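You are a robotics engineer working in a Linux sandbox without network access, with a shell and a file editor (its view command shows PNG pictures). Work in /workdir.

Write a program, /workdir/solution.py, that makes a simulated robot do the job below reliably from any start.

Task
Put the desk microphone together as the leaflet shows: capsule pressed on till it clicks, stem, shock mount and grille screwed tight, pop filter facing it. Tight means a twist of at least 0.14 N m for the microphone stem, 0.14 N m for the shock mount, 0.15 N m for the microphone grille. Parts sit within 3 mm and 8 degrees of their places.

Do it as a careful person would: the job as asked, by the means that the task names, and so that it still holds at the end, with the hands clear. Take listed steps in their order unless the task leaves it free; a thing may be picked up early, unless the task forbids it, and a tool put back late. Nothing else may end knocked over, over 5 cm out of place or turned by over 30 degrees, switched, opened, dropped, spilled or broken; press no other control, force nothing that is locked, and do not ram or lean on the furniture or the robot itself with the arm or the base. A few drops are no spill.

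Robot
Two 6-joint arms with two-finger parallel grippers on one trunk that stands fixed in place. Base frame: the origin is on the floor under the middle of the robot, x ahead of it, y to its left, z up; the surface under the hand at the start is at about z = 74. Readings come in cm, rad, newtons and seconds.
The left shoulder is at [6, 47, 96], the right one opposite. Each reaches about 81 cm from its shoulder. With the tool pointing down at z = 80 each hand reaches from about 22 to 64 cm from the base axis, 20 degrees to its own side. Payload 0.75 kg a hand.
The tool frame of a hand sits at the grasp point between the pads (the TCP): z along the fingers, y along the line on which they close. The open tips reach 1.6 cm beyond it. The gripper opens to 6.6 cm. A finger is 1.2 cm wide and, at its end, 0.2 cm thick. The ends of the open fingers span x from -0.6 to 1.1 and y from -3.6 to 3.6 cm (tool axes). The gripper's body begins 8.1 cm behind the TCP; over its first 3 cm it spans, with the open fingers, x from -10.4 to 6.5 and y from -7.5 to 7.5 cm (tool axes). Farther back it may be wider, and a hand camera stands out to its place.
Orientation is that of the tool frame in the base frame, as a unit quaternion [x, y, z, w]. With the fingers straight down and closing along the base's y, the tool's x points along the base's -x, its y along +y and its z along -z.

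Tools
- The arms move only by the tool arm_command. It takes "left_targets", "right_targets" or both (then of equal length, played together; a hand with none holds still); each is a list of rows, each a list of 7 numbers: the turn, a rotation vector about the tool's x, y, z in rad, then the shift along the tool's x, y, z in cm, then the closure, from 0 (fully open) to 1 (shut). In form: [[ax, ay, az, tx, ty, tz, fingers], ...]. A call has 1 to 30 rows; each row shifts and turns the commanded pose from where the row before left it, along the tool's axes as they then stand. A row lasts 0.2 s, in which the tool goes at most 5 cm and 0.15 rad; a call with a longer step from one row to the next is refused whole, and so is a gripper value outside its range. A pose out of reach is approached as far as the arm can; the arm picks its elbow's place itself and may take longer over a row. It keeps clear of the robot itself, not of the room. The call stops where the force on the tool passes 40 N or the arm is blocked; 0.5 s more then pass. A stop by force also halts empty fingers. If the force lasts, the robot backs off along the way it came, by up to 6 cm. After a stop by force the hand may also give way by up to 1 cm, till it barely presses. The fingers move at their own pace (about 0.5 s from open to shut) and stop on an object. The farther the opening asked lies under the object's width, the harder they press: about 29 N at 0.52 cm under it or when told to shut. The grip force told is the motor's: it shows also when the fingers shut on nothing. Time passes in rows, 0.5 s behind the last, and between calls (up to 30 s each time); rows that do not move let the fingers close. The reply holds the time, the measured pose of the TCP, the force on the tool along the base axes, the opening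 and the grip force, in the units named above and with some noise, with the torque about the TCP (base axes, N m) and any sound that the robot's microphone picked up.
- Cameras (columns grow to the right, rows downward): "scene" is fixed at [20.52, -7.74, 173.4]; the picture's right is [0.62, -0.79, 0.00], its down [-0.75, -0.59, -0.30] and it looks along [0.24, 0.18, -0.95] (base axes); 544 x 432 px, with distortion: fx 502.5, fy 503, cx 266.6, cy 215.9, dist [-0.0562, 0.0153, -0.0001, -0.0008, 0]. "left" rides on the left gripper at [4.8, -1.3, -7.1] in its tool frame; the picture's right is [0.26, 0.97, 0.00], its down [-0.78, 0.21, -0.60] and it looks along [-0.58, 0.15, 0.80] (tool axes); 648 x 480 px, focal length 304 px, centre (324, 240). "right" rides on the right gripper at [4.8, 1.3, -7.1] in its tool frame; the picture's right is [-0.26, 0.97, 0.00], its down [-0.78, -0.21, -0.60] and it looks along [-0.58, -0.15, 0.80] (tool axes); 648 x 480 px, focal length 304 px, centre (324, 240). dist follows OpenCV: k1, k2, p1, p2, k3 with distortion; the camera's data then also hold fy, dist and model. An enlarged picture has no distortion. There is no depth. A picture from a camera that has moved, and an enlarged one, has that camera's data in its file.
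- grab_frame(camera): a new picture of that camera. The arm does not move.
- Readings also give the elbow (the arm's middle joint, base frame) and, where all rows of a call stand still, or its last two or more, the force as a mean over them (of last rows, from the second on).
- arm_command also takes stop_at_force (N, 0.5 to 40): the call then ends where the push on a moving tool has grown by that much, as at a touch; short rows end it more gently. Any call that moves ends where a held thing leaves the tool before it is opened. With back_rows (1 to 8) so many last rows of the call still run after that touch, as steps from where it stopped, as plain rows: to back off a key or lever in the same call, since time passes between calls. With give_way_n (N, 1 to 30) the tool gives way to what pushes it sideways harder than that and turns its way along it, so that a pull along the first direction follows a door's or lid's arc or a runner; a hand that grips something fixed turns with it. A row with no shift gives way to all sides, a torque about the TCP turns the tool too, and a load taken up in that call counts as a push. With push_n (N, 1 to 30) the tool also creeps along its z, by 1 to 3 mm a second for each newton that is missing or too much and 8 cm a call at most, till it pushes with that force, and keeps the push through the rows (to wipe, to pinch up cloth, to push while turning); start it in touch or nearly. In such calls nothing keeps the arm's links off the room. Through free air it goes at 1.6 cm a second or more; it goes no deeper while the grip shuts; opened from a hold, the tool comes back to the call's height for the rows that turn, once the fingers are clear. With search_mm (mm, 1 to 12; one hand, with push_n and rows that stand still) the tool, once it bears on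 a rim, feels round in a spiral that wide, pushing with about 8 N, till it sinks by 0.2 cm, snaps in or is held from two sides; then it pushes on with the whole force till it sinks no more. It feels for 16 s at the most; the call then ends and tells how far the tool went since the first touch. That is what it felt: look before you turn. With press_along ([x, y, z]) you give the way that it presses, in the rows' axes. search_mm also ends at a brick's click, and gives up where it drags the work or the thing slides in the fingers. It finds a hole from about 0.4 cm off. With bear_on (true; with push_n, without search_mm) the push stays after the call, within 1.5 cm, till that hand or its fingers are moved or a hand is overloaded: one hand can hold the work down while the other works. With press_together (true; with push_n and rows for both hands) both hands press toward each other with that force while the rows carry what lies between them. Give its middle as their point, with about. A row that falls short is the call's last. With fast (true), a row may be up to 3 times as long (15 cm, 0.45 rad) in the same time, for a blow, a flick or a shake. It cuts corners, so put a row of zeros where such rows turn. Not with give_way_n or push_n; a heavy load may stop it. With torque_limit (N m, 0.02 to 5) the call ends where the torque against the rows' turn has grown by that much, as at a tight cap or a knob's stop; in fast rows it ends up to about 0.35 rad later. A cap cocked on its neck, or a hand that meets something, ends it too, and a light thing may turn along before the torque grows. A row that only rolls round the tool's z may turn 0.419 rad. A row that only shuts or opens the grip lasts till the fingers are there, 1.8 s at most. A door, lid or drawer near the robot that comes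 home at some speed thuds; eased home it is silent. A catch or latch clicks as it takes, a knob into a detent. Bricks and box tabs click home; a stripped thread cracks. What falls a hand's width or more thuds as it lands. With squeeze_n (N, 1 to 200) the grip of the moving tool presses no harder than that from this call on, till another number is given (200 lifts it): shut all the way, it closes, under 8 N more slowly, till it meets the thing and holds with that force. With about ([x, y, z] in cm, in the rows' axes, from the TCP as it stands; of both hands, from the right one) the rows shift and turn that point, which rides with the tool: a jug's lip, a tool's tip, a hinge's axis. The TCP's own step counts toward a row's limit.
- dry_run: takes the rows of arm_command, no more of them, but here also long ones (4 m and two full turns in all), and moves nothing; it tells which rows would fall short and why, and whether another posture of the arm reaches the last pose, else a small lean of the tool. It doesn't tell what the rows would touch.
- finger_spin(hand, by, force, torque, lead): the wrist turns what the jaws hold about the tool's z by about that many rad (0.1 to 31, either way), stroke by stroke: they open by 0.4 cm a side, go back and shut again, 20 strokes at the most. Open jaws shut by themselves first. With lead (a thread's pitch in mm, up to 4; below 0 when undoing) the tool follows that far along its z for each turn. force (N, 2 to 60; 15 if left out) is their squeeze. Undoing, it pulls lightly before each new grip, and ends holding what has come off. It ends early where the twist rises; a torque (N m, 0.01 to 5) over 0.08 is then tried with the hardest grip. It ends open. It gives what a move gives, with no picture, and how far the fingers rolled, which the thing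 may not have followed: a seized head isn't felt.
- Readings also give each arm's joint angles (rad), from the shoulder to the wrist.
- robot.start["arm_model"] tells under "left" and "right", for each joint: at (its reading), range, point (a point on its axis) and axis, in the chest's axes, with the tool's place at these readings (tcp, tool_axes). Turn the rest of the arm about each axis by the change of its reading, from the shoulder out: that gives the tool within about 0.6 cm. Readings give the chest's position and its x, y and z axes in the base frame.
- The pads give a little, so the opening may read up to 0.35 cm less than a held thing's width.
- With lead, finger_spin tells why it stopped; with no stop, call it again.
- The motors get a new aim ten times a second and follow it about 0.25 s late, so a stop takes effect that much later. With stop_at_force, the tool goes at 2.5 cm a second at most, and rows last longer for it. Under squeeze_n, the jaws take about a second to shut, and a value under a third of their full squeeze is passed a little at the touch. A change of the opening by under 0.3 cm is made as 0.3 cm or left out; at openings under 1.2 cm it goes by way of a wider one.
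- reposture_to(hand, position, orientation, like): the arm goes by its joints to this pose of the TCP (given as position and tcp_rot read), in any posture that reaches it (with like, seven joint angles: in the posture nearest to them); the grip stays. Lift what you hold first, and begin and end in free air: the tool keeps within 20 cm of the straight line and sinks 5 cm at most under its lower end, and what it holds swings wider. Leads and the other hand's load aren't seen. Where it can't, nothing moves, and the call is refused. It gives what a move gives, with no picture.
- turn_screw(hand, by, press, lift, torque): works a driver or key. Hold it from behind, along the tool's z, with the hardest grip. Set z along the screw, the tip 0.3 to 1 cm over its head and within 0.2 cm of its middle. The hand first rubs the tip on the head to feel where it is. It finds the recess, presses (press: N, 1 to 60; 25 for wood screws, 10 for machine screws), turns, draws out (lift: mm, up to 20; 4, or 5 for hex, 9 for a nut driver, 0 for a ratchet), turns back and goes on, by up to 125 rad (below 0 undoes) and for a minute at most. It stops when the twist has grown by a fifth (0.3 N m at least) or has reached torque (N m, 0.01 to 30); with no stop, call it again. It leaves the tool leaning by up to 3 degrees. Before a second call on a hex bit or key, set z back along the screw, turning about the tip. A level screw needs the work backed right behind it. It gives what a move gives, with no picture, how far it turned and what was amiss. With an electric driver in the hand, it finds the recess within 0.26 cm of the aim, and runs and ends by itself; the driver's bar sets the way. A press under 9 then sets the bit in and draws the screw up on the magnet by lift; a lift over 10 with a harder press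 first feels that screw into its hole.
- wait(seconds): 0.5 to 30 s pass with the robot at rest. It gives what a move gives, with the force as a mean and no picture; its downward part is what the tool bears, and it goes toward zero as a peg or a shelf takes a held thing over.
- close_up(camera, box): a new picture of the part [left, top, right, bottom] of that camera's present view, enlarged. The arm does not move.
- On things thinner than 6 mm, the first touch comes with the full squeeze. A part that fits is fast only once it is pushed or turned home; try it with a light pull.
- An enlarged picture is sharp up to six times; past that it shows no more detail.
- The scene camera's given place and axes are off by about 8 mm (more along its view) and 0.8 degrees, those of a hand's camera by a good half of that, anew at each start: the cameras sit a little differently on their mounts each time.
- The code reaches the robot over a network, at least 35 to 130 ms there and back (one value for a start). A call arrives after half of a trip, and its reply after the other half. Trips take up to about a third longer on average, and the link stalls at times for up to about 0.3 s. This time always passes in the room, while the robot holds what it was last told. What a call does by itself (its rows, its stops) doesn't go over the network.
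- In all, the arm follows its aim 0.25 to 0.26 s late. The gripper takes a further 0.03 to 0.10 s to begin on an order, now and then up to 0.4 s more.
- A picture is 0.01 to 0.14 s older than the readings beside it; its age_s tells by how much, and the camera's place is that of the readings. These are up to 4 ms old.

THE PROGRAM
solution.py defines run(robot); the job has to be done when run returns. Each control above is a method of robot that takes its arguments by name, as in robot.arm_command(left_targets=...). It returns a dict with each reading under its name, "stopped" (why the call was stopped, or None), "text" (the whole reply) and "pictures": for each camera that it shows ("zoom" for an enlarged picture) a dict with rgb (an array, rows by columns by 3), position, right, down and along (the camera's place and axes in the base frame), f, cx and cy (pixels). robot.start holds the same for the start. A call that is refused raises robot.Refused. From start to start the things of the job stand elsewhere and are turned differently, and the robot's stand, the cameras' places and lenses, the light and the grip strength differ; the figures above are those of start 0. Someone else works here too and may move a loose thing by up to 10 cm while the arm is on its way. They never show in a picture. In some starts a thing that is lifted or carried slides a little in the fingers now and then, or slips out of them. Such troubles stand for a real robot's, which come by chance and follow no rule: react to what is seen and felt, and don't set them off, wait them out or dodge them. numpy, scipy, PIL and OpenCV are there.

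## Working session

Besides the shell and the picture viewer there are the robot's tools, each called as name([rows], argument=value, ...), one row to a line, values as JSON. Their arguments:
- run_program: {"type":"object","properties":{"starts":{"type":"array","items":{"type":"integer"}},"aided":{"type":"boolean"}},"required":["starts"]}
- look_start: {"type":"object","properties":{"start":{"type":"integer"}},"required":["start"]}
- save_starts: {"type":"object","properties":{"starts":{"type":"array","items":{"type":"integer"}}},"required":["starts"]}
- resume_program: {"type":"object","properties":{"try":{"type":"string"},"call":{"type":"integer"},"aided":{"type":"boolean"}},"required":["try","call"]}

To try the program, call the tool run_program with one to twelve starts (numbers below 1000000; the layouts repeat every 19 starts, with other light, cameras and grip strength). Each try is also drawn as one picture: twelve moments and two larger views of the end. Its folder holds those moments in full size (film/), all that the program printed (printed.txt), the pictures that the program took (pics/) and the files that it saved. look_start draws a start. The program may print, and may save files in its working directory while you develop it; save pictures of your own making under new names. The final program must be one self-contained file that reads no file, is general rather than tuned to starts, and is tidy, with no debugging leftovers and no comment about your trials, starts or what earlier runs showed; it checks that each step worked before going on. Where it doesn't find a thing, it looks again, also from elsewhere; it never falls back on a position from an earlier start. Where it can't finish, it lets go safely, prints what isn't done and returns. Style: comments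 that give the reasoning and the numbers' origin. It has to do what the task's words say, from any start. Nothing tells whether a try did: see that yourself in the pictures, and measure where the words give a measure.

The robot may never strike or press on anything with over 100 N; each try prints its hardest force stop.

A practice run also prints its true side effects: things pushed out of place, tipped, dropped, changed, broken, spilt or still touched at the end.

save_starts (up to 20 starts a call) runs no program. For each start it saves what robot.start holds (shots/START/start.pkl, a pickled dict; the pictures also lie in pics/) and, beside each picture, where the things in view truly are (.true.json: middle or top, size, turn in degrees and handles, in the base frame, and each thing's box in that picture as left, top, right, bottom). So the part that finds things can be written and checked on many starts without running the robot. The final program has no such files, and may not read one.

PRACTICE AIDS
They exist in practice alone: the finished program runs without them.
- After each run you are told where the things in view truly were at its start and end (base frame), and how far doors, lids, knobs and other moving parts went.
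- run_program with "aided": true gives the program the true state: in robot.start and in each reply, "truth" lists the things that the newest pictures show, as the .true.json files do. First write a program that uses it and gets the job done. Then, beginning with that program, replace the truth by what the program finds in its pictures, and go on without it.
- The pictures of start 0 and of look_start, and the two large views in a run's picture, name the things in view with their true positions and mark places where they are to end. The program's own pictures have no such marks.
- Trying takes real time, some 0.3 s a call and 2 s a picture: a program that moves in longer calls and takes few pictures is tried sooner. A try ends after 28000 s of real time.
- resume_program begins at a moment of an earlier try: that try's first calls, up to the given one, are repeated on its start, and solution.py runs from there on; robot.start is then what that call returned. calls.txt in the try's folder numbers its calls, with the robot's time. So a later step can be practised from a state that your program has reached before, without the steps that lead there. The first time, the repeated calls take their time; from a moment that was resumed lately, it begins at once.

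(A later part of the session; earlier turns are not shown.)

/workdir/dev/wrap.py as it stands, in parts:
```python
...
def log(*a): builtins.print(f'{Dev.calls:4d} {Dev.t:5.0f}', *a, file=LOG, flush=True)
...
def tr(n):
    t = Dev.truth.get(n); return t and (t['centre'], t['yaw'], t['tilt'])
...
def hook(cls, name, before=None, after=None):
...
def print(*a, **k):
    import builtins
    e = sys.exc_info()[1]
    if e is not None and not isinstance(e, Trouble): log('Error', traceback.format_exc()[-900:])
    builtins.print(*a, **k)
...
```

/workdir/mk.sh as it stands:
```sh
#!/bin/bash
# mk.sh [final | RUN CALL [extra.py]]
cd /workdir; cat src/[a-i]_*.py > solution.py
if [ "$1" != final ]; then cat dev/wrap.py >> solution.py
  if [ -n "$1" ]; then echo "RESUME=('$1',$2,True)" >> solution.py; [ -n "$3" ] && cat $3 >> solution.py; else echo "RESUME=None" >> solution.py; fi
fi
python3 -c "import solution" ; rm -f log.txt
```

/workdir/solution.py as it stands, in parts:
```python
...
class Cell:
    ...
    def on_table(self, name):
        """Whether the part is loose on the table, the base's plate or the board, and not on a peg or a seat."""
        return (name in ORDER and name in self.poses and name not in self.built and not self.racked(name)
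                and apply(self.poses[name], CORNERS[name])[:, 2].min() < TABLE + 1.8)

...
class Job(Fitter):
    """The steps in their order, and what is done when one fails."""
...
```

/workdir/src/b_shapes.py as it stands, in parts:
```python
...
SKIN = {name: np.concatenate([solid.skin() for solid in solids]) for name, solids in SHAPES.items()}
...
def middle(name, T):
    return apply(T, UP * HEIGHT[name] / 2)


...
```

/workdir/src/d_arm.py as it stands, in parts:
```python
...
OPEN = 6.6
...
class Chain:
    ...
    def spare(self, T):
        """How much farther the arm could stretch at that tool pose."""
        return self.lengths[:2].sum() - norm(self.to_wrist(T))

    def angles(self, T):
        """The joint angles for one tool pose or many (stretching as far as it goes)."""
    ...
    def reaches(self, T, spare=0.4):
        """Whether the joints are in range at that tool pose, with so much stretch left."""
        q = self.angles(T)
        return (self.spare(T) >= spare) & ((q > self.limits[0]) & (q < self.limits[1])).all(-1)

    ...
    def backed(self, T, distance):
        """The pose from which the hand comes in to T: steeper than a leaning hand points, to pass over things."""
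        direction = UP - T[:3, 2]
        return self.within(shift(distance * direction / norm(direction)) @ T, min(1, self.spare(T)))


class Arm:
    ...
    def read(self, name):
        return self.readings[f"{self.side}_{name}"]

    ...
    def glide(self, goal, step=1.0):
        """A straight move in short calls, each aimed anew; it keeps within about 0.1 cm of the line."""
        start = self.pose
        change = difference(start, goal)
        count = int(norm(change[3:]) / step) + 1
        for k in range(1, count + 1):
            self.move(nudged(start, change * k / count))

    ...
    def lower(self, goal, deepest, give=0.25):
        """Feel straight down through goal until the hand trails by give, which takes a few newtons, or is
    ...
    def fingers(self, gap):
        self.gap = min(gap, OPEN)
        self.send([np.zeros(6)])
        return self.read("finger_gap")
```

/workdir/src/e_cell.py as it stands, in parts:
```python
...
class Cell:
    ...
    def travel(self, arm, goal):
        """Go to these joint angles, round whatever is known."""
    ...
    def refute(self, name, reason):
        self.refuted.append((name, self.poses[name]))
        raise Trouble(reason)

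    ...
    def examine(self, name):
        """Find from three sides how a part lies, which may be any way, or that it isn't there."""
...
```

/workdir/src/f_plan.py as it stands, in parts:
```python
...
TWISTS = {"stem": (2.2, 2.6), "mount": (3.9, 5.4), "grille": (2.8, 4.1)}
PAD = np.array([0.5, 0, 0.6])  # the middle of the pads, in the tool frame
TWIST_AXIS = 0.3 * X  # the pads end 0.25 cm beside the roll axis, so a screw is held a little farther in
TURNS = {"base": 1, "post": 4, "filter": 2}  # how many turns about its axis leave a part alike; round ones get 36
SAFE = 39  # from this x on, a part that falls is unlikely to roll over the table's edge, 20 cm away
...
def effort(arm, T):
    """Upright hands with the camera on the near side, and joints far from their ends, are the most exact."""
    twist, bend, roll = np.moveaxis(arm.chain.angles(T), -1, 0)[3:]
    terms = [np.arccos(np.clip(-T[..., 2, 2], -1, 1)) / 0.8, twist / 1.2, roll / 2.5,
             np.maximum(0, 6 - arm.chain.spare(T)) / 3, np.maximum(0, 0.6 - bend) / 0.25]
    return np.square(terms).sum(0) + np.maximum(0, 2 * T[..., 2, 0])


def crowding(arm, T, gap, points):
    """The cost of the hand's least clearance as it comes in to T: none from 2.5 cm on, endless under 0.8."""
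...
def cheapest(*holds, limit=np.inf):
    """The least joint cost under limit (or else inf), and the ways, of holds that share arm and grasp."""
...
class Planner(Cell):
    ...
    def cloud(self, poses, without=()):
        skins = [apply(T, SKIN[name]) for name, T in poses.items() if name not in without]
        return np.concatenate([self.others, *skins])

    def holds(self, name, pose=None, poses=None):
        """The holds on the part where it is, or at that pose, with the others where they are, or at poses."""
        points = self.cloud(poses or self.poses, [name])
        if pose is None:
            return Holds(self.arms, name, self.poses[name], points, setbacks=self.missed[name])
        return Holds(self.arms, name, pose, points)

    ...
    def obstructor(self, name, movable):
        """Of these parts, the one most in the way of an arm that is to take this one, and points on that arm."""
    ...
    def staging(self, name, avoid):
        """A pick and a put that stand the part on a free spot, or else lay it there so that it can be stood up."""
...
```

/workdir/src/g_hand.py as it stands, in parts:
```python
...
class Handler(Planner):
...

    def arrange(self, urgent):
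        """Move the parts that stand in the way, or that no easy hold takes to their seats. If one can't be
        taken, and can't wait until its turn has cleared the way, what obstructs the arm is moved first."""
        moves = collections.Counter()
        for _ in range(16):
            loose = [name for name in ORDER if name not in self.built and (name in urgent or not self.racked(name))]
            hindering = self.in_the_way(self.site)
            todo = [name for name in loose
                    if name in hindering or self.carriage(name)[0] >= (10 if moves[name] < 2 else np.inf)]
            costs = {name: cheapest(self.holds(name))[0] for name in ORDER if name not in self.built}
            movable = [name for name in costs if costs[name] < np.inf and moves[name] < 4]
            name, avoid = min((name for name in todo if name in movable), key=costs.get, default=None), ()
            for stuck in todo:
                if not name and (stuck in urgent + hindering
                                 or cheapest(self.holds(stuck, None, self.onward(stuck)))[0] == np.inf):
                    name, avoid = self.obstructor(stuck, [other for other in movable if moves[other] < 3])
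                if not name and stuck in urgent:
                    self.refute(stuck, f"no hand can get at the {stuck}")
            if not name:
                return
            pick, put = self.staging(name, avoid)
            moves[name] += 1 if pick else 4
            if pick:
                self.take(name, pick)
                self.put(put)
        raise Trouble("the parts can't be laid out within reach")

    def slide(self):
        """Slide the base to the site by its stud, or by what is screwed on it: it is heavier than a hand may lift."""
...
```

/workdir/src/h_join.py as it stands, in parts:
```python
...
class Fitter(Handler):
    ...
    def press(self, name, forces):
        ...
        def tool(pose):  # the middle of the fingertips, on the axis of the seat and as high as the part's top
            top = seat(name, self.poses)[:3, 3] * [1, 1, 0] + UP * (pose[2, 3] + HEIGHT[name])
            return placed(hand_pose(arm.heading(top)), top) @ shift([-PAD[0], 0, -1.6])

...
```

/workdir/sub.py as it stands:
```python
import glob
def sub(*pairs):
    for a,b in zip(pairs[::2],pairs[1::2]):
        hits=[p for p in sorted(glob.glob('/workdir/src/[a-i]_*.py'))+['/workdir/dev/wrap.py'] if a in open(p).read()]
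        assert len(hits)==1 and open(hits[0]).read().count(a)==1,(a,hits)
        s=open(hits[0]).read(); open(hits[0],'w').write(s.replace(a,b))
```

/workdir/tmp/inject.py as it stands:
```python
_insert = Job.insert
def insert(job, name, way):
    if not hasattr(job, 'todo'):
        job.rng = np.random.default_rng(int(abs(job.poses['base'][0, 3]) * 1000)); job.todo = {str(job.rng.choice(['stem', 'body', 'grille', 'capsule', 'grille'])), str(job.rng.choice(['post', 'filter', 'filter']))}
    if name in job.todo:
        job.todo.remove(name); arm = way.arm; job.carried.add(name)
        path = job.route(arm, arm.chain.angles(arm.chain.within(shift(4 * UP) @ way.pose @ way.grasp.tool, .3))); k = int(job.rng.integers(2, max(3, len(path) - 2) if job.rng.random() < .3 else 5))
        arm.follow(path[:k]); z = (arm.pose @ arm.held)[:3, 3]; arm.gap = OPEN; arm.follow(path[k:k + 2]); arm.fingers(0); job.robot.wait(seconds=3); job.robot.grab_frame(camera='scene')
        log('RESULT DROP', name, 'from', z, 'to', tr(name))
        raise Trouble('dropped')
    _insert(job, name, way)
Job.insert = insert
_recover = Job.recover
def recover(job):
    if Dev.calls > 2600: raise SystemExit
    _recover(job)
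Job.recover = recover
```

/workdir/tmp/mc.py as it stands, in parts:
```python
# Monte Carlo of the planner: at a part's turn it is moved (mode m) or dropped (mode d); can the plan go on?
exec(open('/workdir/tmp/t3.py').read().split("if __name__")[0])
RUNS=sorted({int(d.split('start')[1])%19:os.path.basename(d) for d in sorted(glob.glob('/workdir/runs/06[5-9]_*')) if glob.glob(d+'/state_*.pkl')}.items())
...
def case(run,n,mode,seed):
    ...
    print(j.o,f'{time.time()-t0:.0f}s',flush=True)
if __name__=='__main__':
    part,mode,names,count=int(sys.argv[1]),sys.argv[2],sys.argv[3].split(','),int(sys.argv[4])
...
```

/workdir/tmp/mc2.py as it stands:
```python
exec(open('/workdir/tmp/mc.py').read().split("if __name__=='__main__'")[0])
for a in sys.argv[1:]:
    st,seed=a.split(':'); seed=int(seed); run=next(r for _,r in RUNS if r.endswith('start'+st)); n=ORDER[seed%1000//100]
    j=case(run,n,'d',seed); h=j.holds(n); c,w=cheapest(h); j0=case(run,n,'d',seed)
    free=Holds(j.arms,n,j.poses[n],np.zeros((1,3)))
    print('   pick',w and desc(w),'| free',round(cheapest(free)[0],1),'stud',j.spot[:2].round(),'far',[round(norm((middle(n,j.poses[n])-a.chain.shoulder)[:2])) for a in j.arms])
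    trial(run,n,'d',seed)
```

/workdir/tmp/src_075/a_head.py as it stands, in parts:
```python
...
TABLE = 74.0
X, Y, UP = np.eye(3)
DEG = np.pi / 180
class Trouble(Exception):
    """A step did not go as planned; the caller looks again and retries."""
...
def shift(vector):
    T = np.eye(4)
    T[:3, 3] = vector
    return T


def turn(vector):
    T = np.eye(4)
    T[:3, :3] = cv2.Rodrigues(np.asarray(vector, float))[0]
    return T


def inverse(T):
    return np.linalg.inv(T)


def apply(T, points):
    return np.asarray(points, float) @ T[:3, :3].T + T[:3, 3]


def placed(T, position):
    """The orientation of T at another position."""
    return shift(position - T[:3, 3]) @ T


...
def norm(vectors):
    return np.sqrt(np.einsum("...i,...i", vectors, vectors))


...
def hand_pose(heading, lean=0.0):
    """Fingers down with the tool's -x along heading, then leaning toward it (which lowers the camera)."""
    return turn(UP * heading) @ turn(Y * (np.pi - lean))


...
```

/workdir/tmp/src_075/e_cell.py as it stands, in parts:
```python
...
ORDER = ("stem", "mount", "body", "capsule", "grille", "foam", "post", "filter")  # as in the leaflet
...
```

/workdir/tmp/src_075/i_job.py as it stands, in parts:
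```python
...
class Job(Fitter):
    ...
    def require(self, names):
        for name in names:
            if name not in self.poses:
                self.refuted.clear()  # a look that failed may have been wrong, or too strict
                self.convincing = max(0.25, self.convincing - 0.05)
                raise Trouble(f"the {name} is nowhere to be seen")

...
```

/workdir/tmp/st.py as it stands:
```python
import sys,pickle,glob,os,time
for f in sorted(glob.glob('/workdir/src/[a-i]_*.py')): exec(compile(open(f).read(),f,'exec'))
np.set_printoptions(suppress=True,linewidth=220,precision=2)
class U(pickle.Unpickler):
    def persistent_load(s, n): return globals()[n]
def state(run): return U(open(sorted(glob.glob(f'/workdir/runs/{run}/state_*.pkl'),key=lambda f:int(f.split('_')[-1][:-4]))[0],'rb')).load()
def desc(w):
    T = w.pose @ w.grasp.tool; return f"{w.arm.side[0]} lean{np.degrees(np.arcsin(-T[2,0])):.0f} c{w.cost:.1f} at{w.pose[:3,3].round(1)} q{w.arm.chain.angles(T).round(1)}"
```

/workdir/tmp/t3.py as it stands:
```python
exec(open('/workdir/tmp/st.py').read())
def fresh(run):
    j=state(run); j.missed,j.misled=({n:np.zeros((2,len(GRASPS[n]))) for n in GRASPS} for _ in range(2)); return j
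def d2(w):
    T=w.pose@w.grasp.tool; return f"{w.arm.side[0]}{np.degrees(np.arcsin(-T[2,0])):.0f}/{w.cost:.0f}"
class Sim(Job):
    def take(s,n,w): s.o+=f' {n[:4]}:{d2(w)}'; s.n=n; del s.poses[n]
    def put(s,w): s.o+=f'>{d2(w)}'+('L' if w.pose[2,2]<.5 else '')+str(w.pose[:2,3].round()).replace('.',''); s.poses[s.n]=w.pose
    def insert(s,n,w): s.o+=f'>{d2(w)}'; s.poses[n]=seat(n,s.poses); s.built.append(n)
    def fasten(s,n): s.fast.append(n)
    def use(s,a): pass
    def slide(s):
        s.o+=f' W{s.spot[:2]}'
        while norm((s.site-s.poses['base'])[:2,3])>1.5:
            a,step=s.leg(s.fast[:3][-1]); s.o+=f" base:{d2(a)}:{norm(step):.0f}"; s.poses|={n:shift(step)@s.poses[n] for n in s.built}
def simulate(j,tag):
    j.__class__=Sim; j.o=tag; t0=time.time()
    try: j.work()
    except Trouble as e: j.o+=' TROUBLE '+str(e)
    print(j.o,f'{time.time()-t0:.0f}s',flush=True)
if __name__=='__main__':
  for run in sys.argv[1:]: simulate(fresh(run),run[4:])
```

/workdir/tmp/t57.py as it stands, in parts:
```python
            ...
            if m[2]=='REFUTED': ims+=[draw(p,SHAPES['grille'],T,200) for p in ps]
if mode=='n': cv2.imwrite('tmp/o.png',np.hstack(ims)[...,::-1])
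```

```bash
cd /workdir; export OMP_NUM_THREADS=1 OPENBLAS_NUM_THREADS=1; python3 - <<'EOF'
from sub import sub
sub('''                    name, avoid = self.obstructor(stuck, [other for other in movable if moves[other] < 3])
                if not name and stuck in urgent:
                    self.refute(stuck, f"no hand can get at the {stuck}")
            if not name:
                return
            pick, put = self.staging(name, avoid)
            moves[name] += 1 if pick else 4
            if pick:
                self.take(name, pick)
                self.put(put)
''','''                    name, avoid = self.obstructor(stuck, [other for other in movable if moves[other] < 3])
            if name:
                pick, put = self.staging(name, avoid)
                moves[name] += 1 if pick else 4
                if pick:
                    self.take(name, pick)
                    self.put(put)
            elif urgent and urgent[0] in todo:
                self.rake(urgent[0])
                moves[urgent[0]] = 0
            else:
                return
''',
'''    def arrange(self, urgent):
''','''    def rake(self, name):
        """Push a part that no hold takes along the table with the fingertips, and look how it then lies."""
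        arm, T, gap, step = self.raking(name)
        if not arm:
            self.refute(name, f"no hand can get at the {name}")
        self.touched = name
        self.use(arm)
        arm.fingers(gap)
        self.travel(arm, arm.chain.angles(arm.chain.backed(T, 7)))
        arm.glide(arm.chain.backed(T, 1))
        T = shift(UP * (arm.lower(T, 0.8) + 0.15)) @ T  # just clear of the table, as it is felt
        arm.glide(shift(step + step / norm(step)) @ T)  # the fingers begin 1 cm behind the part
        self.refuted.append((name, self.poses[name]))
        self.poses[name] = shift(step) @ self.poses[name]
        arm.glide(arm.chain.backed(arm.pose, 5), 1.4)
        arm.fingers(OPEN)
        self.examine(name)
        self.require([name])

    def arrange(self, urgent):
''')
s=open('src/f_plan.py').read()
s+='''
    def raking(self, name):
        """An arm, its pose behind the part, its opening, and a push that takes the part to where it can be held.

        The hand leans along the push, so it reaches a part that lies crosswise 10 cm farther out than a hold does.
        """
        pose, points, best = self.poses[name], self.cloud(self.poses, [name]), (np.inf, None, None, None, None)
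        skin, centre, tree = apply(pose, SKIN[name]), middle(name, pose) * [1, 1, 0] + UP * TABLE, KDTree(points)
        for heading, length in itertools.product(np.arange(0, 360, 20) * DEG, (4, 8, 12)):
            frame = shift(centre) @ turn(UP * heading)
            step, local = -length * frame[:3, 0], apply(inverse(frame), skin)
            if tree.query(skin + np.linspace(step / length, step, length)[:, None])[0].min() < 0.8:
                continue
            cost, gap = cheapest(self.holds(name, shift(step) @ pose))[0] + length / 8, np.ptp(local[:, 1]) / 2.5
            local = local[abs(local[:, 1]) < gap / 2 + 1]
            for arm, lean in itertools.product(self.arms, np.arange(-40, 51, 10) * DEG if cost < best[0] else []):
                behind = (local[:, 0] + local[:, 2] * np.tan(max(0, lean + 0.25))).max() + 1  # the fingers flare
                T = frame @ shift([behind, 0, 0.4 + 0.6 * abs(np.sin(lean))]) @ hand_pose(0, lean) @ shift(-TIPS)
                worst = max(effort(arm, P) + crowding(arm, P, gap, points) for P in (T, shift(step) @ T))
                best = min(best, (cost + worst, arm, T, gap, step), key=lambda one: one[0])
        return best[1:]
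'''
open('src/f_plan.py','w').write(s)
sub('''PAD = np.array([0.5, 0, 0.6])  # the middle of the pads, in the tool frame
''','''PAD = np.array([0.5, 0, 0.6])  # the middle of the pads, in the tool frame
TIPS = np.array([0.5, 0, 1.6])  # and that of the fingertips
''','''@ shift([-PAD[0], 0, -1.6])''','''@ shift(-TIPS)''')
s=open('tmp/t3.py').read()
s=s.replace("    def fasten(s,n)","""    def rake(s,n):
        a,T,g,st=s.raking(n)
        if not a: raise Trouble('no rake')
        s.o+=f' RAKE {a.side[0]}{np.degrees(np.arcsin(-T[2,0])):.0f} {st[:2].round()} spare{a.chain.spare(T):.1f}'; s.poses[n]=shift(st)@s.poses[n]
    def fasten(s,n)""")
open('tmp/t3.py','w').write(s)
EOF
python3 tmp/mc2.py 26:26700 33:33301 39:39100 39:39701 32:32601 > tmp/n.txt 2>&1 & python3 tmp/mc2.py  34:34600 34:34601 34:34603 36:36601 35:35600 36:36602 > tmp/h.txt 2>&1; wait; cat tmp/n.txt tmp/h.txt | cut -c1-250
```

```text
   pick None | free inf stud [39. -8.] far [93, 61]
start26 d26700 filter [ 63. -27.] h-72 t58 TROUBLE no rake 0s
   pick None | free inf stud [33. -8.] far [91, 78]
start33 d33301 capsule [ 76. -12.] h-168 t90 TROUBLE no rake 1s
   pick None | free inf stud [ 37. -12.] far [81, 84]
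start39 d39100 mount [74.  3.] h36 t54 TROUBLE no rake 1s
   pick None | free 6.3 stud [ 37. -12.] far [67, 67]
start39 d39701 filter [54.  0.] h36 t93 RAKE l-30 [ 2. -3.] spare8.7 filt:r17/8>r17/7L[34  5] filt:l-43/8>l50/10[35  7] filt:r30/2>r30/1 OK 2s
   pick None | free inf stud [ 43. -12.] far [82, 73]
start32 d32601 post [67. -7.] h96 t90 TROUBLE no rake 0s
   pick None | free inf stud [ 43. -10.] far [79, 66]
start34 d34600 post [ 61. -10.] h132 t90 TROUBLE no rake 1s
   pick None | free 7.8 stud [ 43. -10.] far [90, 64]
start34 d34601 post [ 65. -21.] h-96 t90 TROUBLE no rake 1s
   pick None | free inf stud [ 43. -10.] far [85, 65]
start34 d34603 post [ 63. -16.] h120 t90 TROUBLE no rake 0s
   pick None | free 7.0 stud [ 43. -10.] far [69, 71]
start36 d36601 post [58.  1.] h-120 t90 RAKE l-40 [ 4. -1.] spare6.2 post:r-40/9>r50/4[38 13] post:r40/3>r40/2 OK 4s
   pick None | free 5.8 stud [ 43. -14.] far [76, 67]
start35 d35600 post [60. -6.] h-168 t90 TROUBLE no rake 3s
   pick None | free inf stud [ 43. -10.] far [93, 73]
start36 d36602 post [ 73. -18.] h-96 t90 TROUBLE no rake 0s
```

```bash
cd /workdir; export OMP_NUM_THREADS=1 OPENBLAS_NUM_THREADS=1; cat > tmp/mc3.py <<'EOF'
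exec(open('/workdir/tmp/mc.py').read().split("if __name__=='__main__'")[0])
ims=[]
for a in sys.argv[1:]:
    st,seed=a.split(':'); seed=int(seed); run=next(r for _,r in RUNS if r.endswith('start'+st)); n=ORDER[seed%1000//100]
    j=case(run,n,'d',seed); im=np.full((330,400,3),255,'u1')
    px=lambda p:(int(200-p[1]*4),int(380-p[0]*4))
    for p in j.others: cv2.circle(im,px(p),1,(150,150,150),-1)
    for m,T in j.poses.items():
        for p in apply(T,SKIN[m]): cv2.circle(im,px(p),1,(0,0,255) if m==n else (200,0,0),-1)
    for arm in j.arms:
        for lean,c in((0,(0,160,0)),(50,(0,160,160))):
            r=max(r for r in np.arange(40,90,.5) if arm.chain.reaches(placed(hand_pose(0,lean*DEG),np.r_[arm.chain.shoulder[:2]+[r,0],74.8])@shift(-TIPS)))
            cv2.circle(im,px(arm.chain.shoulder),int(4*r),c,1); 
            if not ims: print(lean,r)
    cv2.putText(im,a,(3,12),0,.4,(0,0,0)); ims.append(im)
cv2.imwrite('tmp/o.png',np.vstack([np.hstack(ims[:3]),np.hstack(ims[3:6])]))
EOF
python3 tmp/mc3.py 26:26700 32:32601 34:34600 34:34601 34:34603 35:35600
```

```text
0 58.5Traceback (most recent call last):
  File "/workdir/tmp/mc3.py", line 12, in <module>
    r=max(r for r in np.arange(40,90,.5) if arm.chain.reaches(placed(hand_pose(0,lean*DEG),np.r_[arm.chain.shoulder[:2]+[r,0],74.8])@shift(-TIPS)))
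ValueError: max() iterable argument is empty
```

View /workdir/tmp/o.png

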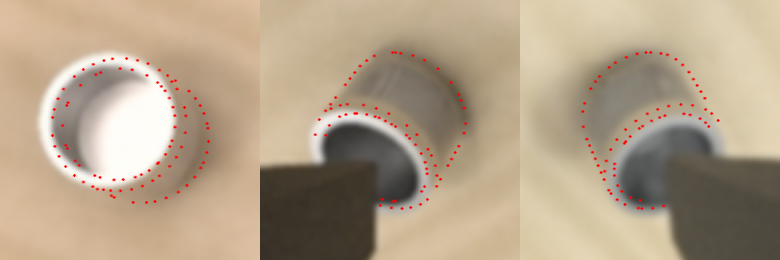

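```bash
cd /workdir; export OMP_NUM_THREADS=1 OPENBLAS_NUM_THREADS=1; cat > tmp/x.py <<'EOF'
exec(open('/workdir/tmp/st.py').read())
j=state('075_start56'); a=j.right; print(a.chain.lengths,a.chain.limits)
for lean in range(0,71,10):
    o=[]
    for aside in (0,10,20,30,40,60):
        rs=[r for r in np.arange(40,90,.5) if a.chain.reaches(placed(hand_pose(aside*DEG,lean*DEG),np.r_[a.chain.shoulder[:2]+[r,0],74.8])@shift(-TIPS))]
        o.append(max(rs,default=0))
    T=placed(hand_pose(0,lean*DEG),np.r_[a.chain.shoulder[:2]+[58.5+18*np.sin(lean*DEG),0],74.8])@shift(-TIPS)
    print(lean,o,a.chain.angles(T))
EOF
python3 tmp/x.py | sed 's/np.float64//g'; sed -i 's/(50,(0,160,160))/(30,(0,160,160))/' tmp/mc3.py; python3 tmp/mc3.py 26:26700 32:32601 34:34600 34:34601 34:34603 35:35600
```

```text
[30.59 30.   19.97] [[-2.85 -1.77  0.23 -2.85  0.25 -2.85]
 [ 2.85  1.17  2.91  2.85  2.    2.85]]
0 [(58.5), (58.5), (58.5), (58.5), (59.0), (59.0)] [0.   1.14 0.65 0.   1.35 0.  ]
10 [(62.5), (62.5), (62.0), (62.0), (61.5), (60.5)] [0.   1.1  0.74 0.   1.12 0.  ]
20 [(66.0), (65.5), (65.5), (65.0), (64.0), (62.0)] [0.   1.08 0.81 0.   0.9  0.  ]
30 [(69.0), (68.5), (68.0), (67.0), (66.0), (63.0)] [0.   1.08 0.87 0.   0.67 0.  ]
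40 [(71.5), (71.0), (70.5), (69.0), (67.5), (63.5)] [0.   1.1  0.91 0.   0.43 0.  ]
50 [0, (72.5), (71.5), (70.0), (68.0), (63.0)] [0.   1.13 0.93 0.   0.2  0.  ]
60 [0, (70.5), (72.0), (70.0), (68.0), (62.0)] [ 0.    1.19  0.93  3.14  0.02 -3.14]
70 [0, (72.0), (71.0), (69.0), (66.5), (59.5)] [ 0.    1.26  0.9   3.14  0.24 -3.14]
0 58.5
30 69.0
0 58.5
30 69.0
```

View /workdir/tmp/o.png

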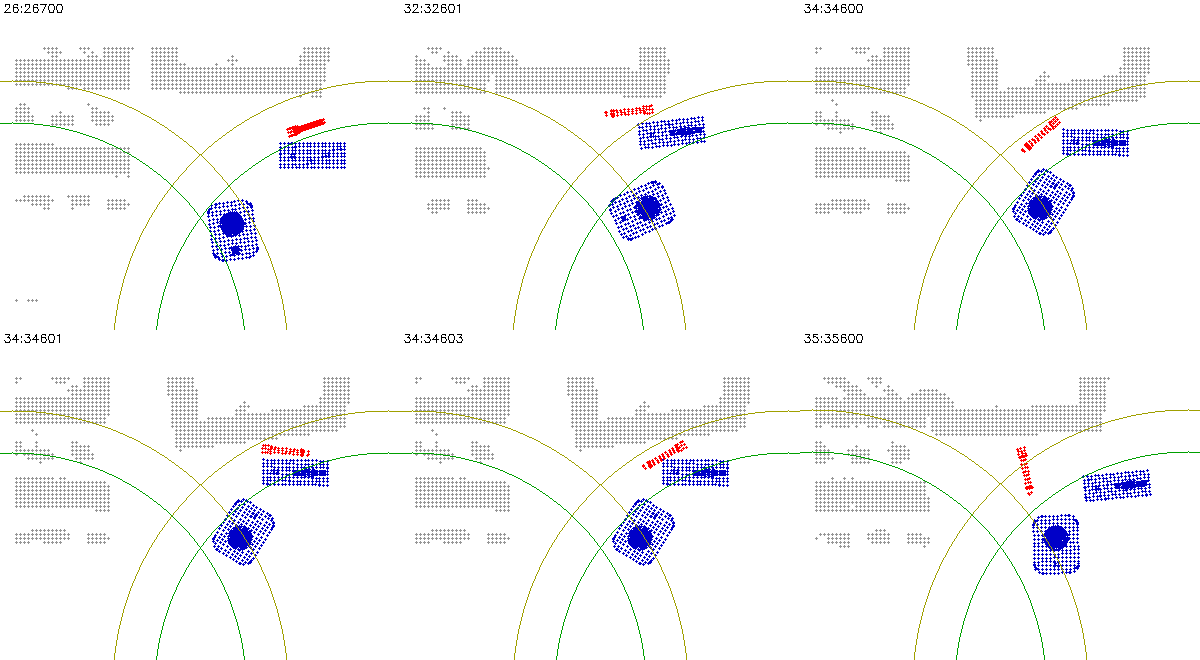

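```bash
cd /workdir; export OMP_NUM_THREADS=1 OPENBLAS_NUM_THREADS=1; python3 - <<'EOF'
from sub import sub
sub('''    headings = range(0, {"base": 360, "post": 90}.get(name, 1), 15)
''','''    headings = {"base": range(0, 360, 15), "post": (0, 12, 22, 45, 68, 78)}.get(name, [0])
''','''        low = lean > 60 if name == "stem" else abs(lean) > 100 and name in ("mount", "capsule", "post")
''','''        low = {"stem": lean > 60, "post": abs(lean) > 60}.get(name, abs(lean) > 100 and name in ("mount", "capsule"))
''')
EOF
(python3 tmp/mc.py 0 d post,filter 4 > tmp/n.txt 2>&1 &  python3 tmp/mc.py 1 d post,filter 4 > tmp/h.txt 2>&1; wait); cat tmp/n.txt tmp/h.txt | grep -c OK; cat tmp/n.txt tmp/h.txt | grep "TROUBLE\|RAKE" | sort -k3,3 | cut -c1-170
```

```text
134
start25 d25702 filter [ 61. -18.] h-156 t93 RAKE r40 [ -2. -12.] spare2.7 filt:r-33/12>r-33/8L[ 42 -33] filt:r-43/8>r50/8[ 50 -32] filt:r20/0>r20/0 OK 1s
start25 d25703 filter [ 23. -12.] h-108 t93 TROUBLE no rake 1s
start26 d26700 filter [ 63. -27.] h-72 t58 TROUBLE no rake 0s
start32 d32700 filter [ 52. -23.] h-156 t93 RAKE r0 [  2. -12.] spare6.7 filt:r-23/8>r-23/7L[ 45 -34] filt:r-43/8>r50/8[ 53 -35] filt:r10/0>r10/0 OK 3s
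start32 d32701 filter [ 54. -10.] h-120 t58 TROUBLE no rake 0s
start32 d32703 filter [63. -4.] h-156 t93 TROUBLE no rake 0s
start36 d36700 filter [ 43. -25.] h-156 t93 RAKE r0 [-12.  -0.] spare11.0 filt:r-3/7>r-3/5L[ 45 -34] filt:r-43/8>r50/8[ 50 -35] filt:r20/0>r20/0 OK 3s
start36 d36703 filter [60. -7.] h0 t58 TROUBLE no rake 0s
start39 d39701 filter [54.  0.] h36 t93 RAKE l-30 [ 2. -3.] spare8.7 filt:r17/8>r17/7L[34  5] filt:l-43/8>l50/10[35  7] filt:r30/2>r30/1 OK 2s
start39 d39702 filter [61. -9.] h-72 t58 TROUBLE no rake 0s
start41 d41702 filter [62. -6.] h180 t93 TROUBLE no rake 0s
start32 d32601 post [67. -7.] h96 t90 TROUBLE no rake 0s
start32 d32602 post [67. -8.] h96 t90 TROUBLE no rake 0s
start36 d36601 post [58.  1.] h-120 t90 RAKE l-40 [ 4. -1.] spare6.2 post:r-40/9>r50/5[38  7] post:r30/1>r30/3 OK 4s
start36 d36602 post [ 73. -18.] h-96 t90 TROUBLE no rake 0s
```

```bash
cd /workdir; cat > tmp/forcerake.py <<'EOF'
_prepare = Job.prepare
def prepare(job, name):
    done = job.__dict__.setdefault('raked', set())
    if name in job.carried and name not in job.built and job.on_table(name) and name not in done and job.poses[name][2, 2] < .9:
        done.add(name)
        if job.raking(name)[0]: job.rake(name)
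    _prepare(job, name)
Job.prepare = prepare
EOF
cat >> dev/wrap.py <<'EOF'
hook(Job, 'rake', before=lambda j, n: log('RAKE', n, middle(n, j.poses[n]), tr(n), [x if np.ndim(x) < 2 else x[:3, 2:].T.ravel() for x in j.raking(n)[1:]]))
EOF
./mk.sh; cat tmp/inject.py tmp/forcerake.py >> solution.py; sed -i 's/ \* DEG, (4, 8, 12))/ * DEG, (10,))/; s/np.arange(-40, 51, 10) \* DEG if/np.arange(30, 51, 10) * DEG if/' solution.py; grep -n "(10,))\|arange(30, 51" solution.py | cut -c1-120; python3 -c "import solution"; rm -f log.txt
```

```text
1513:        for heading, length in itertools.product(np.arange(0, 360, 20) * DEG, (10,)):
1520:            for arm, lean in itertools.product(self.arms, np.arange(30, 51, 10) * DEG if cost < best[0] else []):
```

run_program(starts=[61,62,63,64,65,66], aided=true)

```text
start 61: the program ran to its end; ended at 2946 s after 2096 calls; force stops 0; side effects: none; picture: runs/076_start61/film.png
truly, at the start (base frame, cm): microphone base middle [55.4, -5.2, 75.6], turned -95.0 degrees; microphone body middle [46.5, 9.6, 78.6], turned 46.0 degrees; foam windshield middle [41.4, -7.9, 76.8], turned 164.0 degrees; pop filter post middle [56.7, -17.4, 81.0], turned -91.0 degrees; pop filter middle [56.5, -25.9, 80.2], turned -91.0 degrees; microphone stem middle [40.7, -25.1, 75.2], turned -80.0 degrees; shock mount middle [60.2, 8.2, 76.2], turned 172.0 degrees; microphone capsule middle [50.1, -25.6, 74.9], turned 136.0 degrees; microphone grille middle [32.6, 4.1, 76.2], turned -2.0 degrees; red sign letter middle [42.5, 26.0, 77.6], turned -98.0 degrees; peg board middle [56.6, -22.4, 75.2], turned -91.0 degrees; pink sign letter middle [43.0, 35.5, 77.6], turned -75.0 degrees; green sign letter middle [63.5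, 30.0, 77.6], turned 105.0 degrees
truly, at the end (base frame, cm): microphone base middle [38.2, -7.4, 75.6], turned -103.0 degrees; microphone body middle [39.7, -7.8, 86.1], turned 50.0 degrees; foam windshield middle [39.8, -7.8, 92.4], turned 143.0 degrees; pop filter post middle [33.3, -6.3, 81.1], turned -103.0 degrees; pop filter middle [33.3, -6.3, 90.5], turned 77.0 degrees; shock mount middle [39.8, -7.8, 82.1], turned 136.0 degrees; pink sign letter middle [43.0, 35.5, 77.6], turned -75.0 degrees; red sign letter middle [42.5, 26.0, 77.6], turned -98.0 degrees; sign rail middle [53.0, 45.0, 75.5], turned -90.0 degrees; wooden grip middle [48.0, -66.0, 77.7], turned -90.0 degrees; grey sign letter middle [63.0, 40.0, 77.6], turned -85.0 degrees
Looking again: the stem is not where it was expected.
Looking again: dropped.
Looking again: dropped.
Looking again: the fingers have missed the filter.
Looking again: the fingers have missed the filter.
Looking again: the fingers have missed the filter.
Looking again: the fingers have missed the filter.
Looking again: the fingers don't get to the filter.
Looking again: the fingers have missed the filter.
Looking again: the fingers don't get to the filter.
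Looking again: the fingers don't get to the filter.
Looking again: the fingers don't get to the filter.
Looking again: the fingers don't get to the filter.

start 62: the program ran to its end; ended at 2271 s after 1554 calls; force stops 0; side effects: none; picture: runs/076_start62/film.png
truly, at the start (base frame, cm): microphone base middle [57.2, 2.5, 75.6], turned 179.0 degrees; microphone body middle [46.3, 17.9, 78.6], turned -167.0 degrees; foam windshield middle [30.7, -17.6, 76.8], turned -76.0 degrees; pop filter post middle [52.4, -12.8, 81.0], turned -68.0 degrees; pop filter middle [55.5, -20.7, 80.2], turned -68.0 degrees; microphone stem middle [63.2, 21.4, 75.2], turned -177.0 degrees; shock mount middle [28.3, -6.6, 76.2], turned 103.0 degrees; microphone capsule middle [46.7, 7.8, 74.9], turned -121.0 degrees; microphone grille middle [39.9, 2.7, 76.2], turned 67.0 degrees; peg board middle [54.2, -17.4, 75.2], turned -68.0 degrees; red sign letter middle [42.5, 26.0, 77.6], turned -98.0 degrees; pink sign letter middle [43.0, 35.5, 77.6], turned -75.0 degrees; microphone leaflet middle [75.7, -11.3, 87.3], turned -89.0 degrees; green sign letter middle [63.5, 30.0, 77.6], turned 105.0 degrees; wooden grip middle [48.0, -66.0, 77.7], turned -90.0 degrees
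truly, at the end (base frame, cm): microphone base middle [36.3, -4.7, 75.6], turned 162.0 degrees; foam windshield middle [35.8, -6.3, 92.4], turned -150.0 degrees; pop filter post middle [37.8, 0.0, 81.1], turned 72.0 degrees; pop filter middle [37.8, 0.0, 90.5], turned 162.0 degrees; shock mount middle [35.8, -6.2, 82.1], turned 83.0 degrees; purple sign letter middle [42.5, 45.0, 77.6], turned -102.0 degrees; orange sign letter middle [43.0, 54.5, 77.6], turned 80.0 degrees; pink sign letter middle [43.0, 35.5, 77.6], turned -75.0 degrees; blue sign letter middle [42.5, 64.0, 77.6], turned -80.0 degrees; red sign letter middle [42.5, 26.0, 77.6], turned -98.0 degrees; sign rail middle [53.0, 45.0, 75.5], turned -90.0 degrees; wooden grip middle [48.0, -66.0, 77.7], turned -90.0 degrees; grey sign letter middle [63.0, 40.0, 77.6], turned -85.0 degrees; yellow sign letter middle [63.5, 50.0, 77.6], turned -78.0 degrees
Looking again: the body is not where it was expected.
Looking again: dropped.
Looking again: the fingers have missed the foam.
Looking again: dropped.

start 63: the program ran to its end; ended at 1822 s after 1265 calls; force stops 0; side effects: none; picture: runs/076_start63/film.png
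truly, at the start (base frame, cm): microphone base middle [59.1, 6.3, 75.6], turned 90.0 degrees; microphone body middle [34.4, 29.4, 78.6], turned 179.0 degrees; foam windshield middle [64.1, -18.4, 76.8], turned 171.0 degrees; pop filter post middle [54.7, -8.7, 81.0], turned -114.0 degrees; pop filter middle [51.2, -16.5, 80.2], turned -114.0 degrees; microphone stem middle [42.3, 4.9, 75.2], turned -173.0 degrees; shock mount middle [58.9, 19.3, 76.2], turned -32.0 degrees; microphone capsule middle [48.7, 25.4, 74.9], turned 28.0 degrees; microphone grille middle [42.6, 19.4, 76.2], turned 179.0 degrees; red sign letter middle [42.5, 36.0, 77.6], turned -98.0 degrees; wooden grip middle [48.0, -56.0, 77.7], turned -90.0 degrees; pink sign letter middle [43.0, 45.5, 77.6], turned -75.0 degrees; green sign letter middle [63.5, 40.0, 77.6], turned 105.0 degrees; purple sign letter middle [42.5, 55.0, 77.6], turned -102.0 degrees; peg board middle [52.6, -13.3, 75.2], turned -114.0 degrees; sign rail middle [53.0, 55.0, 75.5], turned -90.0 degrees
truly, at the end (base frame, cm): microphone base middle [32.5, 0.2, 75.6], turned 95.0 degrees; microphone body middle [30.8, 0.0, 86.1], turned 145.0 degrees; foam windshield middle [30.8, -0.1, 92.4], turned 167.0 degrees; pop filter post middle [37.4, 0.6, 81.1], turned 5.0 degrees; pop filter middle [37.4, 0.6, 90.5], turned -85.0 degrees; microphone stem middle [30.9, 0.0, 78.5], turned 160.0 degrees; shock mount middle [30.9, 0.0, 82.1], turned -67.0 degrees; pink sign letter middle [43.0, 45.5, 77.6], turned -75.0 degrees; red sign letter middle [42.5, 36.0, 77.6], turned -98.0 degrees; purple sign letter middle [42.5, 55.0, 77.6], turned -102.0 degrees; wooden grip middle [48.0, -56.0, 77.7], turned -90.0 degrees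; orange sign letter middle [43.0, 64.5, 77.6], turned 80.0 degrees; sign rail middle [53.0, 55.0, 75.5], turned -90.0 degrees; blue sign letter middle [42.5, 74.0, 77.6], turned -80.0 degrees; grey sign letter middle [63.0, 50.0, 77.6], turned -85.0 degrees; green sign letter middle [63.5, 40.0, 77.6], turned 105.0 degrees
Looking again: dropped.
Looking again: dropped.

start 64: the program ran to its end; ended at 3237 s after 1991 calls; force stops 0; side effects: none; picture: runs/076_start64/film.png
truly, at the start (base frame, cm): microphone base middle [52.6, -8.2, 75.6], turned -82.0 degrees; microphone body middle [57.4, 11.8, 78.6], turned -39.0 degrees; foam windshield middle [39.6, -20.7, 76.8], turned 145.0 degrees; pop filter post middle [55.5, -22.4, 81.0], turned -88.0 degrees; pop filter middle [55.7, -30.9, 80.2], turned -88.0 degrees; microphone stem middle [50.4, 11.0, 75.2], turned -110.0 degrees; shock mount middle [38.9, 6.9, 76.2], turned -66.0 degrees; microphone capsule middle [45.9, -33.3, 74.9], turned 72.0 degrees; microphone grille middle [65.7, -25.5, 76.2], turned 90.0 degrees; red sign letter middle [42.5, 21.0, 77.6], turned -98.0 degrees; peg board middle [55.6, -27.4, 75.2], turned -88.0 degrees; pink sign letter middle [43.0, 30.5, 77.6], turned -75.0 degrees; green sign letter middle [63.5, 25.0, 77.6], turned 105.0 degrees; purple sign letter middle [42.5, 40.0, 77.6], turned -102.0 degrees
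truly, at the end (base frame, cm): microphone base middle [35.8, -6.2, 75.6], turned -96.0 degrees; microphone body middle [37.5, -6.4, 86.1], turned -87.0 degrees; foam windshield middle [37.5, -6.3, 92.4], turned 146.0 degrees; pop filter post middle [30.9, -5.7, 81.1], turned -96.0 degrees; pop filter middle [63.8, -31.6, 74.7], turned -101.0 degrees; microphone stem middle [37.5, -6.4, 78.5], turned -60.0 degrees; shock mount middle [37.5, -6.4, 82.1], turned -73.0 degrees; purple sign letter middle [42.5, 40.0, 77.6], turned -102.0 degrees; pink sign letter middle [43.0, 30.5, 77.6], turned -75.0 degrees; sign rail middle [53.0, 40.0, 75.5], turned -90.0 degrees; red sign letter middle [42.5, 21.0, 77.6], turned -98.0 degrees; wooden grip middle [48.0, -71.0, 77.7], turned -90.0 degrees; peg board middle [55.4, -27.5, 75.2], turned -89.0 degrees
Looking again: dropped.
Looking again: the left hand was stopped on its way.
Looking again: dropped.
Looking again: the fingers have missed the filter.
Looking again: no hand can get at the filter.
Looking again: no hand can get at the filter.
Looking again: no hand can get at the filter.
Looking again: no hand can get at the filter.
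Looking again: no hand can get at the filter.
Looking again: no hand can get at the filter.
Looking again: no hand can get at the filter.
Looking again: no hand can get at the filter.
Looking again: no hand can get at the filter.
Looking again: no hand can get at the filter.
Looking again: no hand can get at the filter.
Looking again: no hand can get at the filter.
Looking again: no hand can get at the filter.
Looking again: no hand can get at the filter.
Looking again: no hand can get at the filter.
Looking again: no hand can get at the filter.
Not done: filter

start 65: the program ran to its end; ended at 1936 s after 1329 calls; force stops 0; side effects: none; picture: runs/076_start65/film.png
truly, at the start (base frame, cm): microphone base middle [59.7, 5.1, 75.6], turned 93.0 degrees; microphone body middle [65.4, -10.7, 78.6], turned 140.0 degrees; foam windshield middle [36.9, 10.3, 76.8], turned 161.0 degrees; pop filter post middle [55.0, -9.5, 81.0], turned -102.0 degrees; pop filter middle [53.2, -17.8, 80.2], turned -102.0 degrees; microphone stem middle [30.6, 22.2, 75.2], turned -166.0 degrees; shock mount middle [38.8, 21.4, 76.2], turned -73.0 degrees; microphone capsule middle [48.0, 20.4, 74.9], turned 83.0 degrees; microphone grille middle [59.9, 20.8, 76.2], turned -119.0 degrees; wooden grip middle [48.0, -56.0, 77.7], turned -90.0 degrees; red sign letter middle [42.5, 36.0, 77.6], turned -98.0 degrees; pink sign letter middle [43.0, 45.5, 77.6], turned -75.0 degrees
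truly, at the end (base frame, cm): microphone base middle [32.0, -3.5, 75.6], turned 108.0 degrees; microphone body middle [30.4, -4.1, 86.1], turned 38.0 degrees; foam windshield middle [30.4, -4.1, 92.4], turned 138.0 degrees; pop filter post middle [36.7, -2.0, 81.1], turned 18.0 degrees; pop filter middle [36.7, -2.0, 90.5], turned 108.0 degrees; microphone stem middle [30.4, -4.0, 78.5], turned -150.0 degrees; shock mount middle [30.4, -4.0, 82.1], turned -110.0 degrees; wooden grip middle [48.0, -56.0, 77.7], turned -90.0 degrees; red sign letter middle [42.5, 36.0, 77.6], turned -98.0 degrees; sign rail middle [53.0, 55.0, 75.5], turned -90.0 degrees
Looking again: dropped.
Looking again: dropped.

start 66: the program ran to its end; ended at 1721 s after 1202 calls; force stops 0; side effects: none; picture: runs/076_start66/film.png
truly, at the start (base frame, cm): microphone base middle [56.7, 0.5, 75.6], turned 91.0 degrees; microphone body middle [41.5, -16.4, 78.6], turned -20.0 degrees; foam windshield middle [41.2, 7.2, 76.8], turned 149.0 degrees; pop filter post middle [51.3, -18.2, 81.0], turned -51.0 degrees; pop filter middle [56.7, -24.8, 80.2], turned -51.0 degrees; microphone stem middle [43.0, -1.2, 75.2], turned -86.0 degrees; shock mount middle [50.2, 11.1, 76.2], turned 6.0 degrees; microphone capsule middle [57.1, 10.7, 74.9], turned 41.0 degrees; microphone grille middle [37.8, -26.4, 76.2], turned -125.0 degrees; peg board middle [54.5, -22.1, 75.2], turned -51.0 degrees; red sign letter middle [42.5, 26.0, 77.6], turned -98.0 degrees; pink sign letter middle [43.0, 35.5, 77.6], turned -75.0 degrees; microphone leaflet middle [76.8, -6.9, 87.3], turned -94.0 degrees
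truly, at the end (base frame, cm): microphone base middle [40.0, -9.9, 75.6], turned 97.0 degrees; microphone body middle [38.3, -10.1, 86.1], turned 4.0 degrees; foam windshield middle [38.3, -10.1, 92.4], turned 161.0 degrees; pop filter post middle [44.9, -9.3, 81.1], turned 97.0 degrees; pop filter middle [44.9, -9.3, 90.5], turned 96.0 degrees; shock mount middle [38.4, -10.1, 82.1], turned -8.0 degrees; purple sign letter middle [42.5, 45.0, 77.6], turned -102.0 degrees; orange sign letter middle [43.0, 54.5, 77.6], turned 80.0 degrees; pink sign letter middle [43.0, 35.5, 77.6], turned -75.0 degrees; blue sign letter middle [42.5, 64.0, 77.6], turned -80.0 degrees; wooden grip middle [48.0, -66.0, 77.7], turned -90.0 degrees; red sign letter middle [42.5, 26.0, 77.6], turned -98.0 degrees; sign rail middle [53.0, 45.0, 75.5], turned -90.0 degrees
Looking again: dropped.
Looking again: dropped.
```

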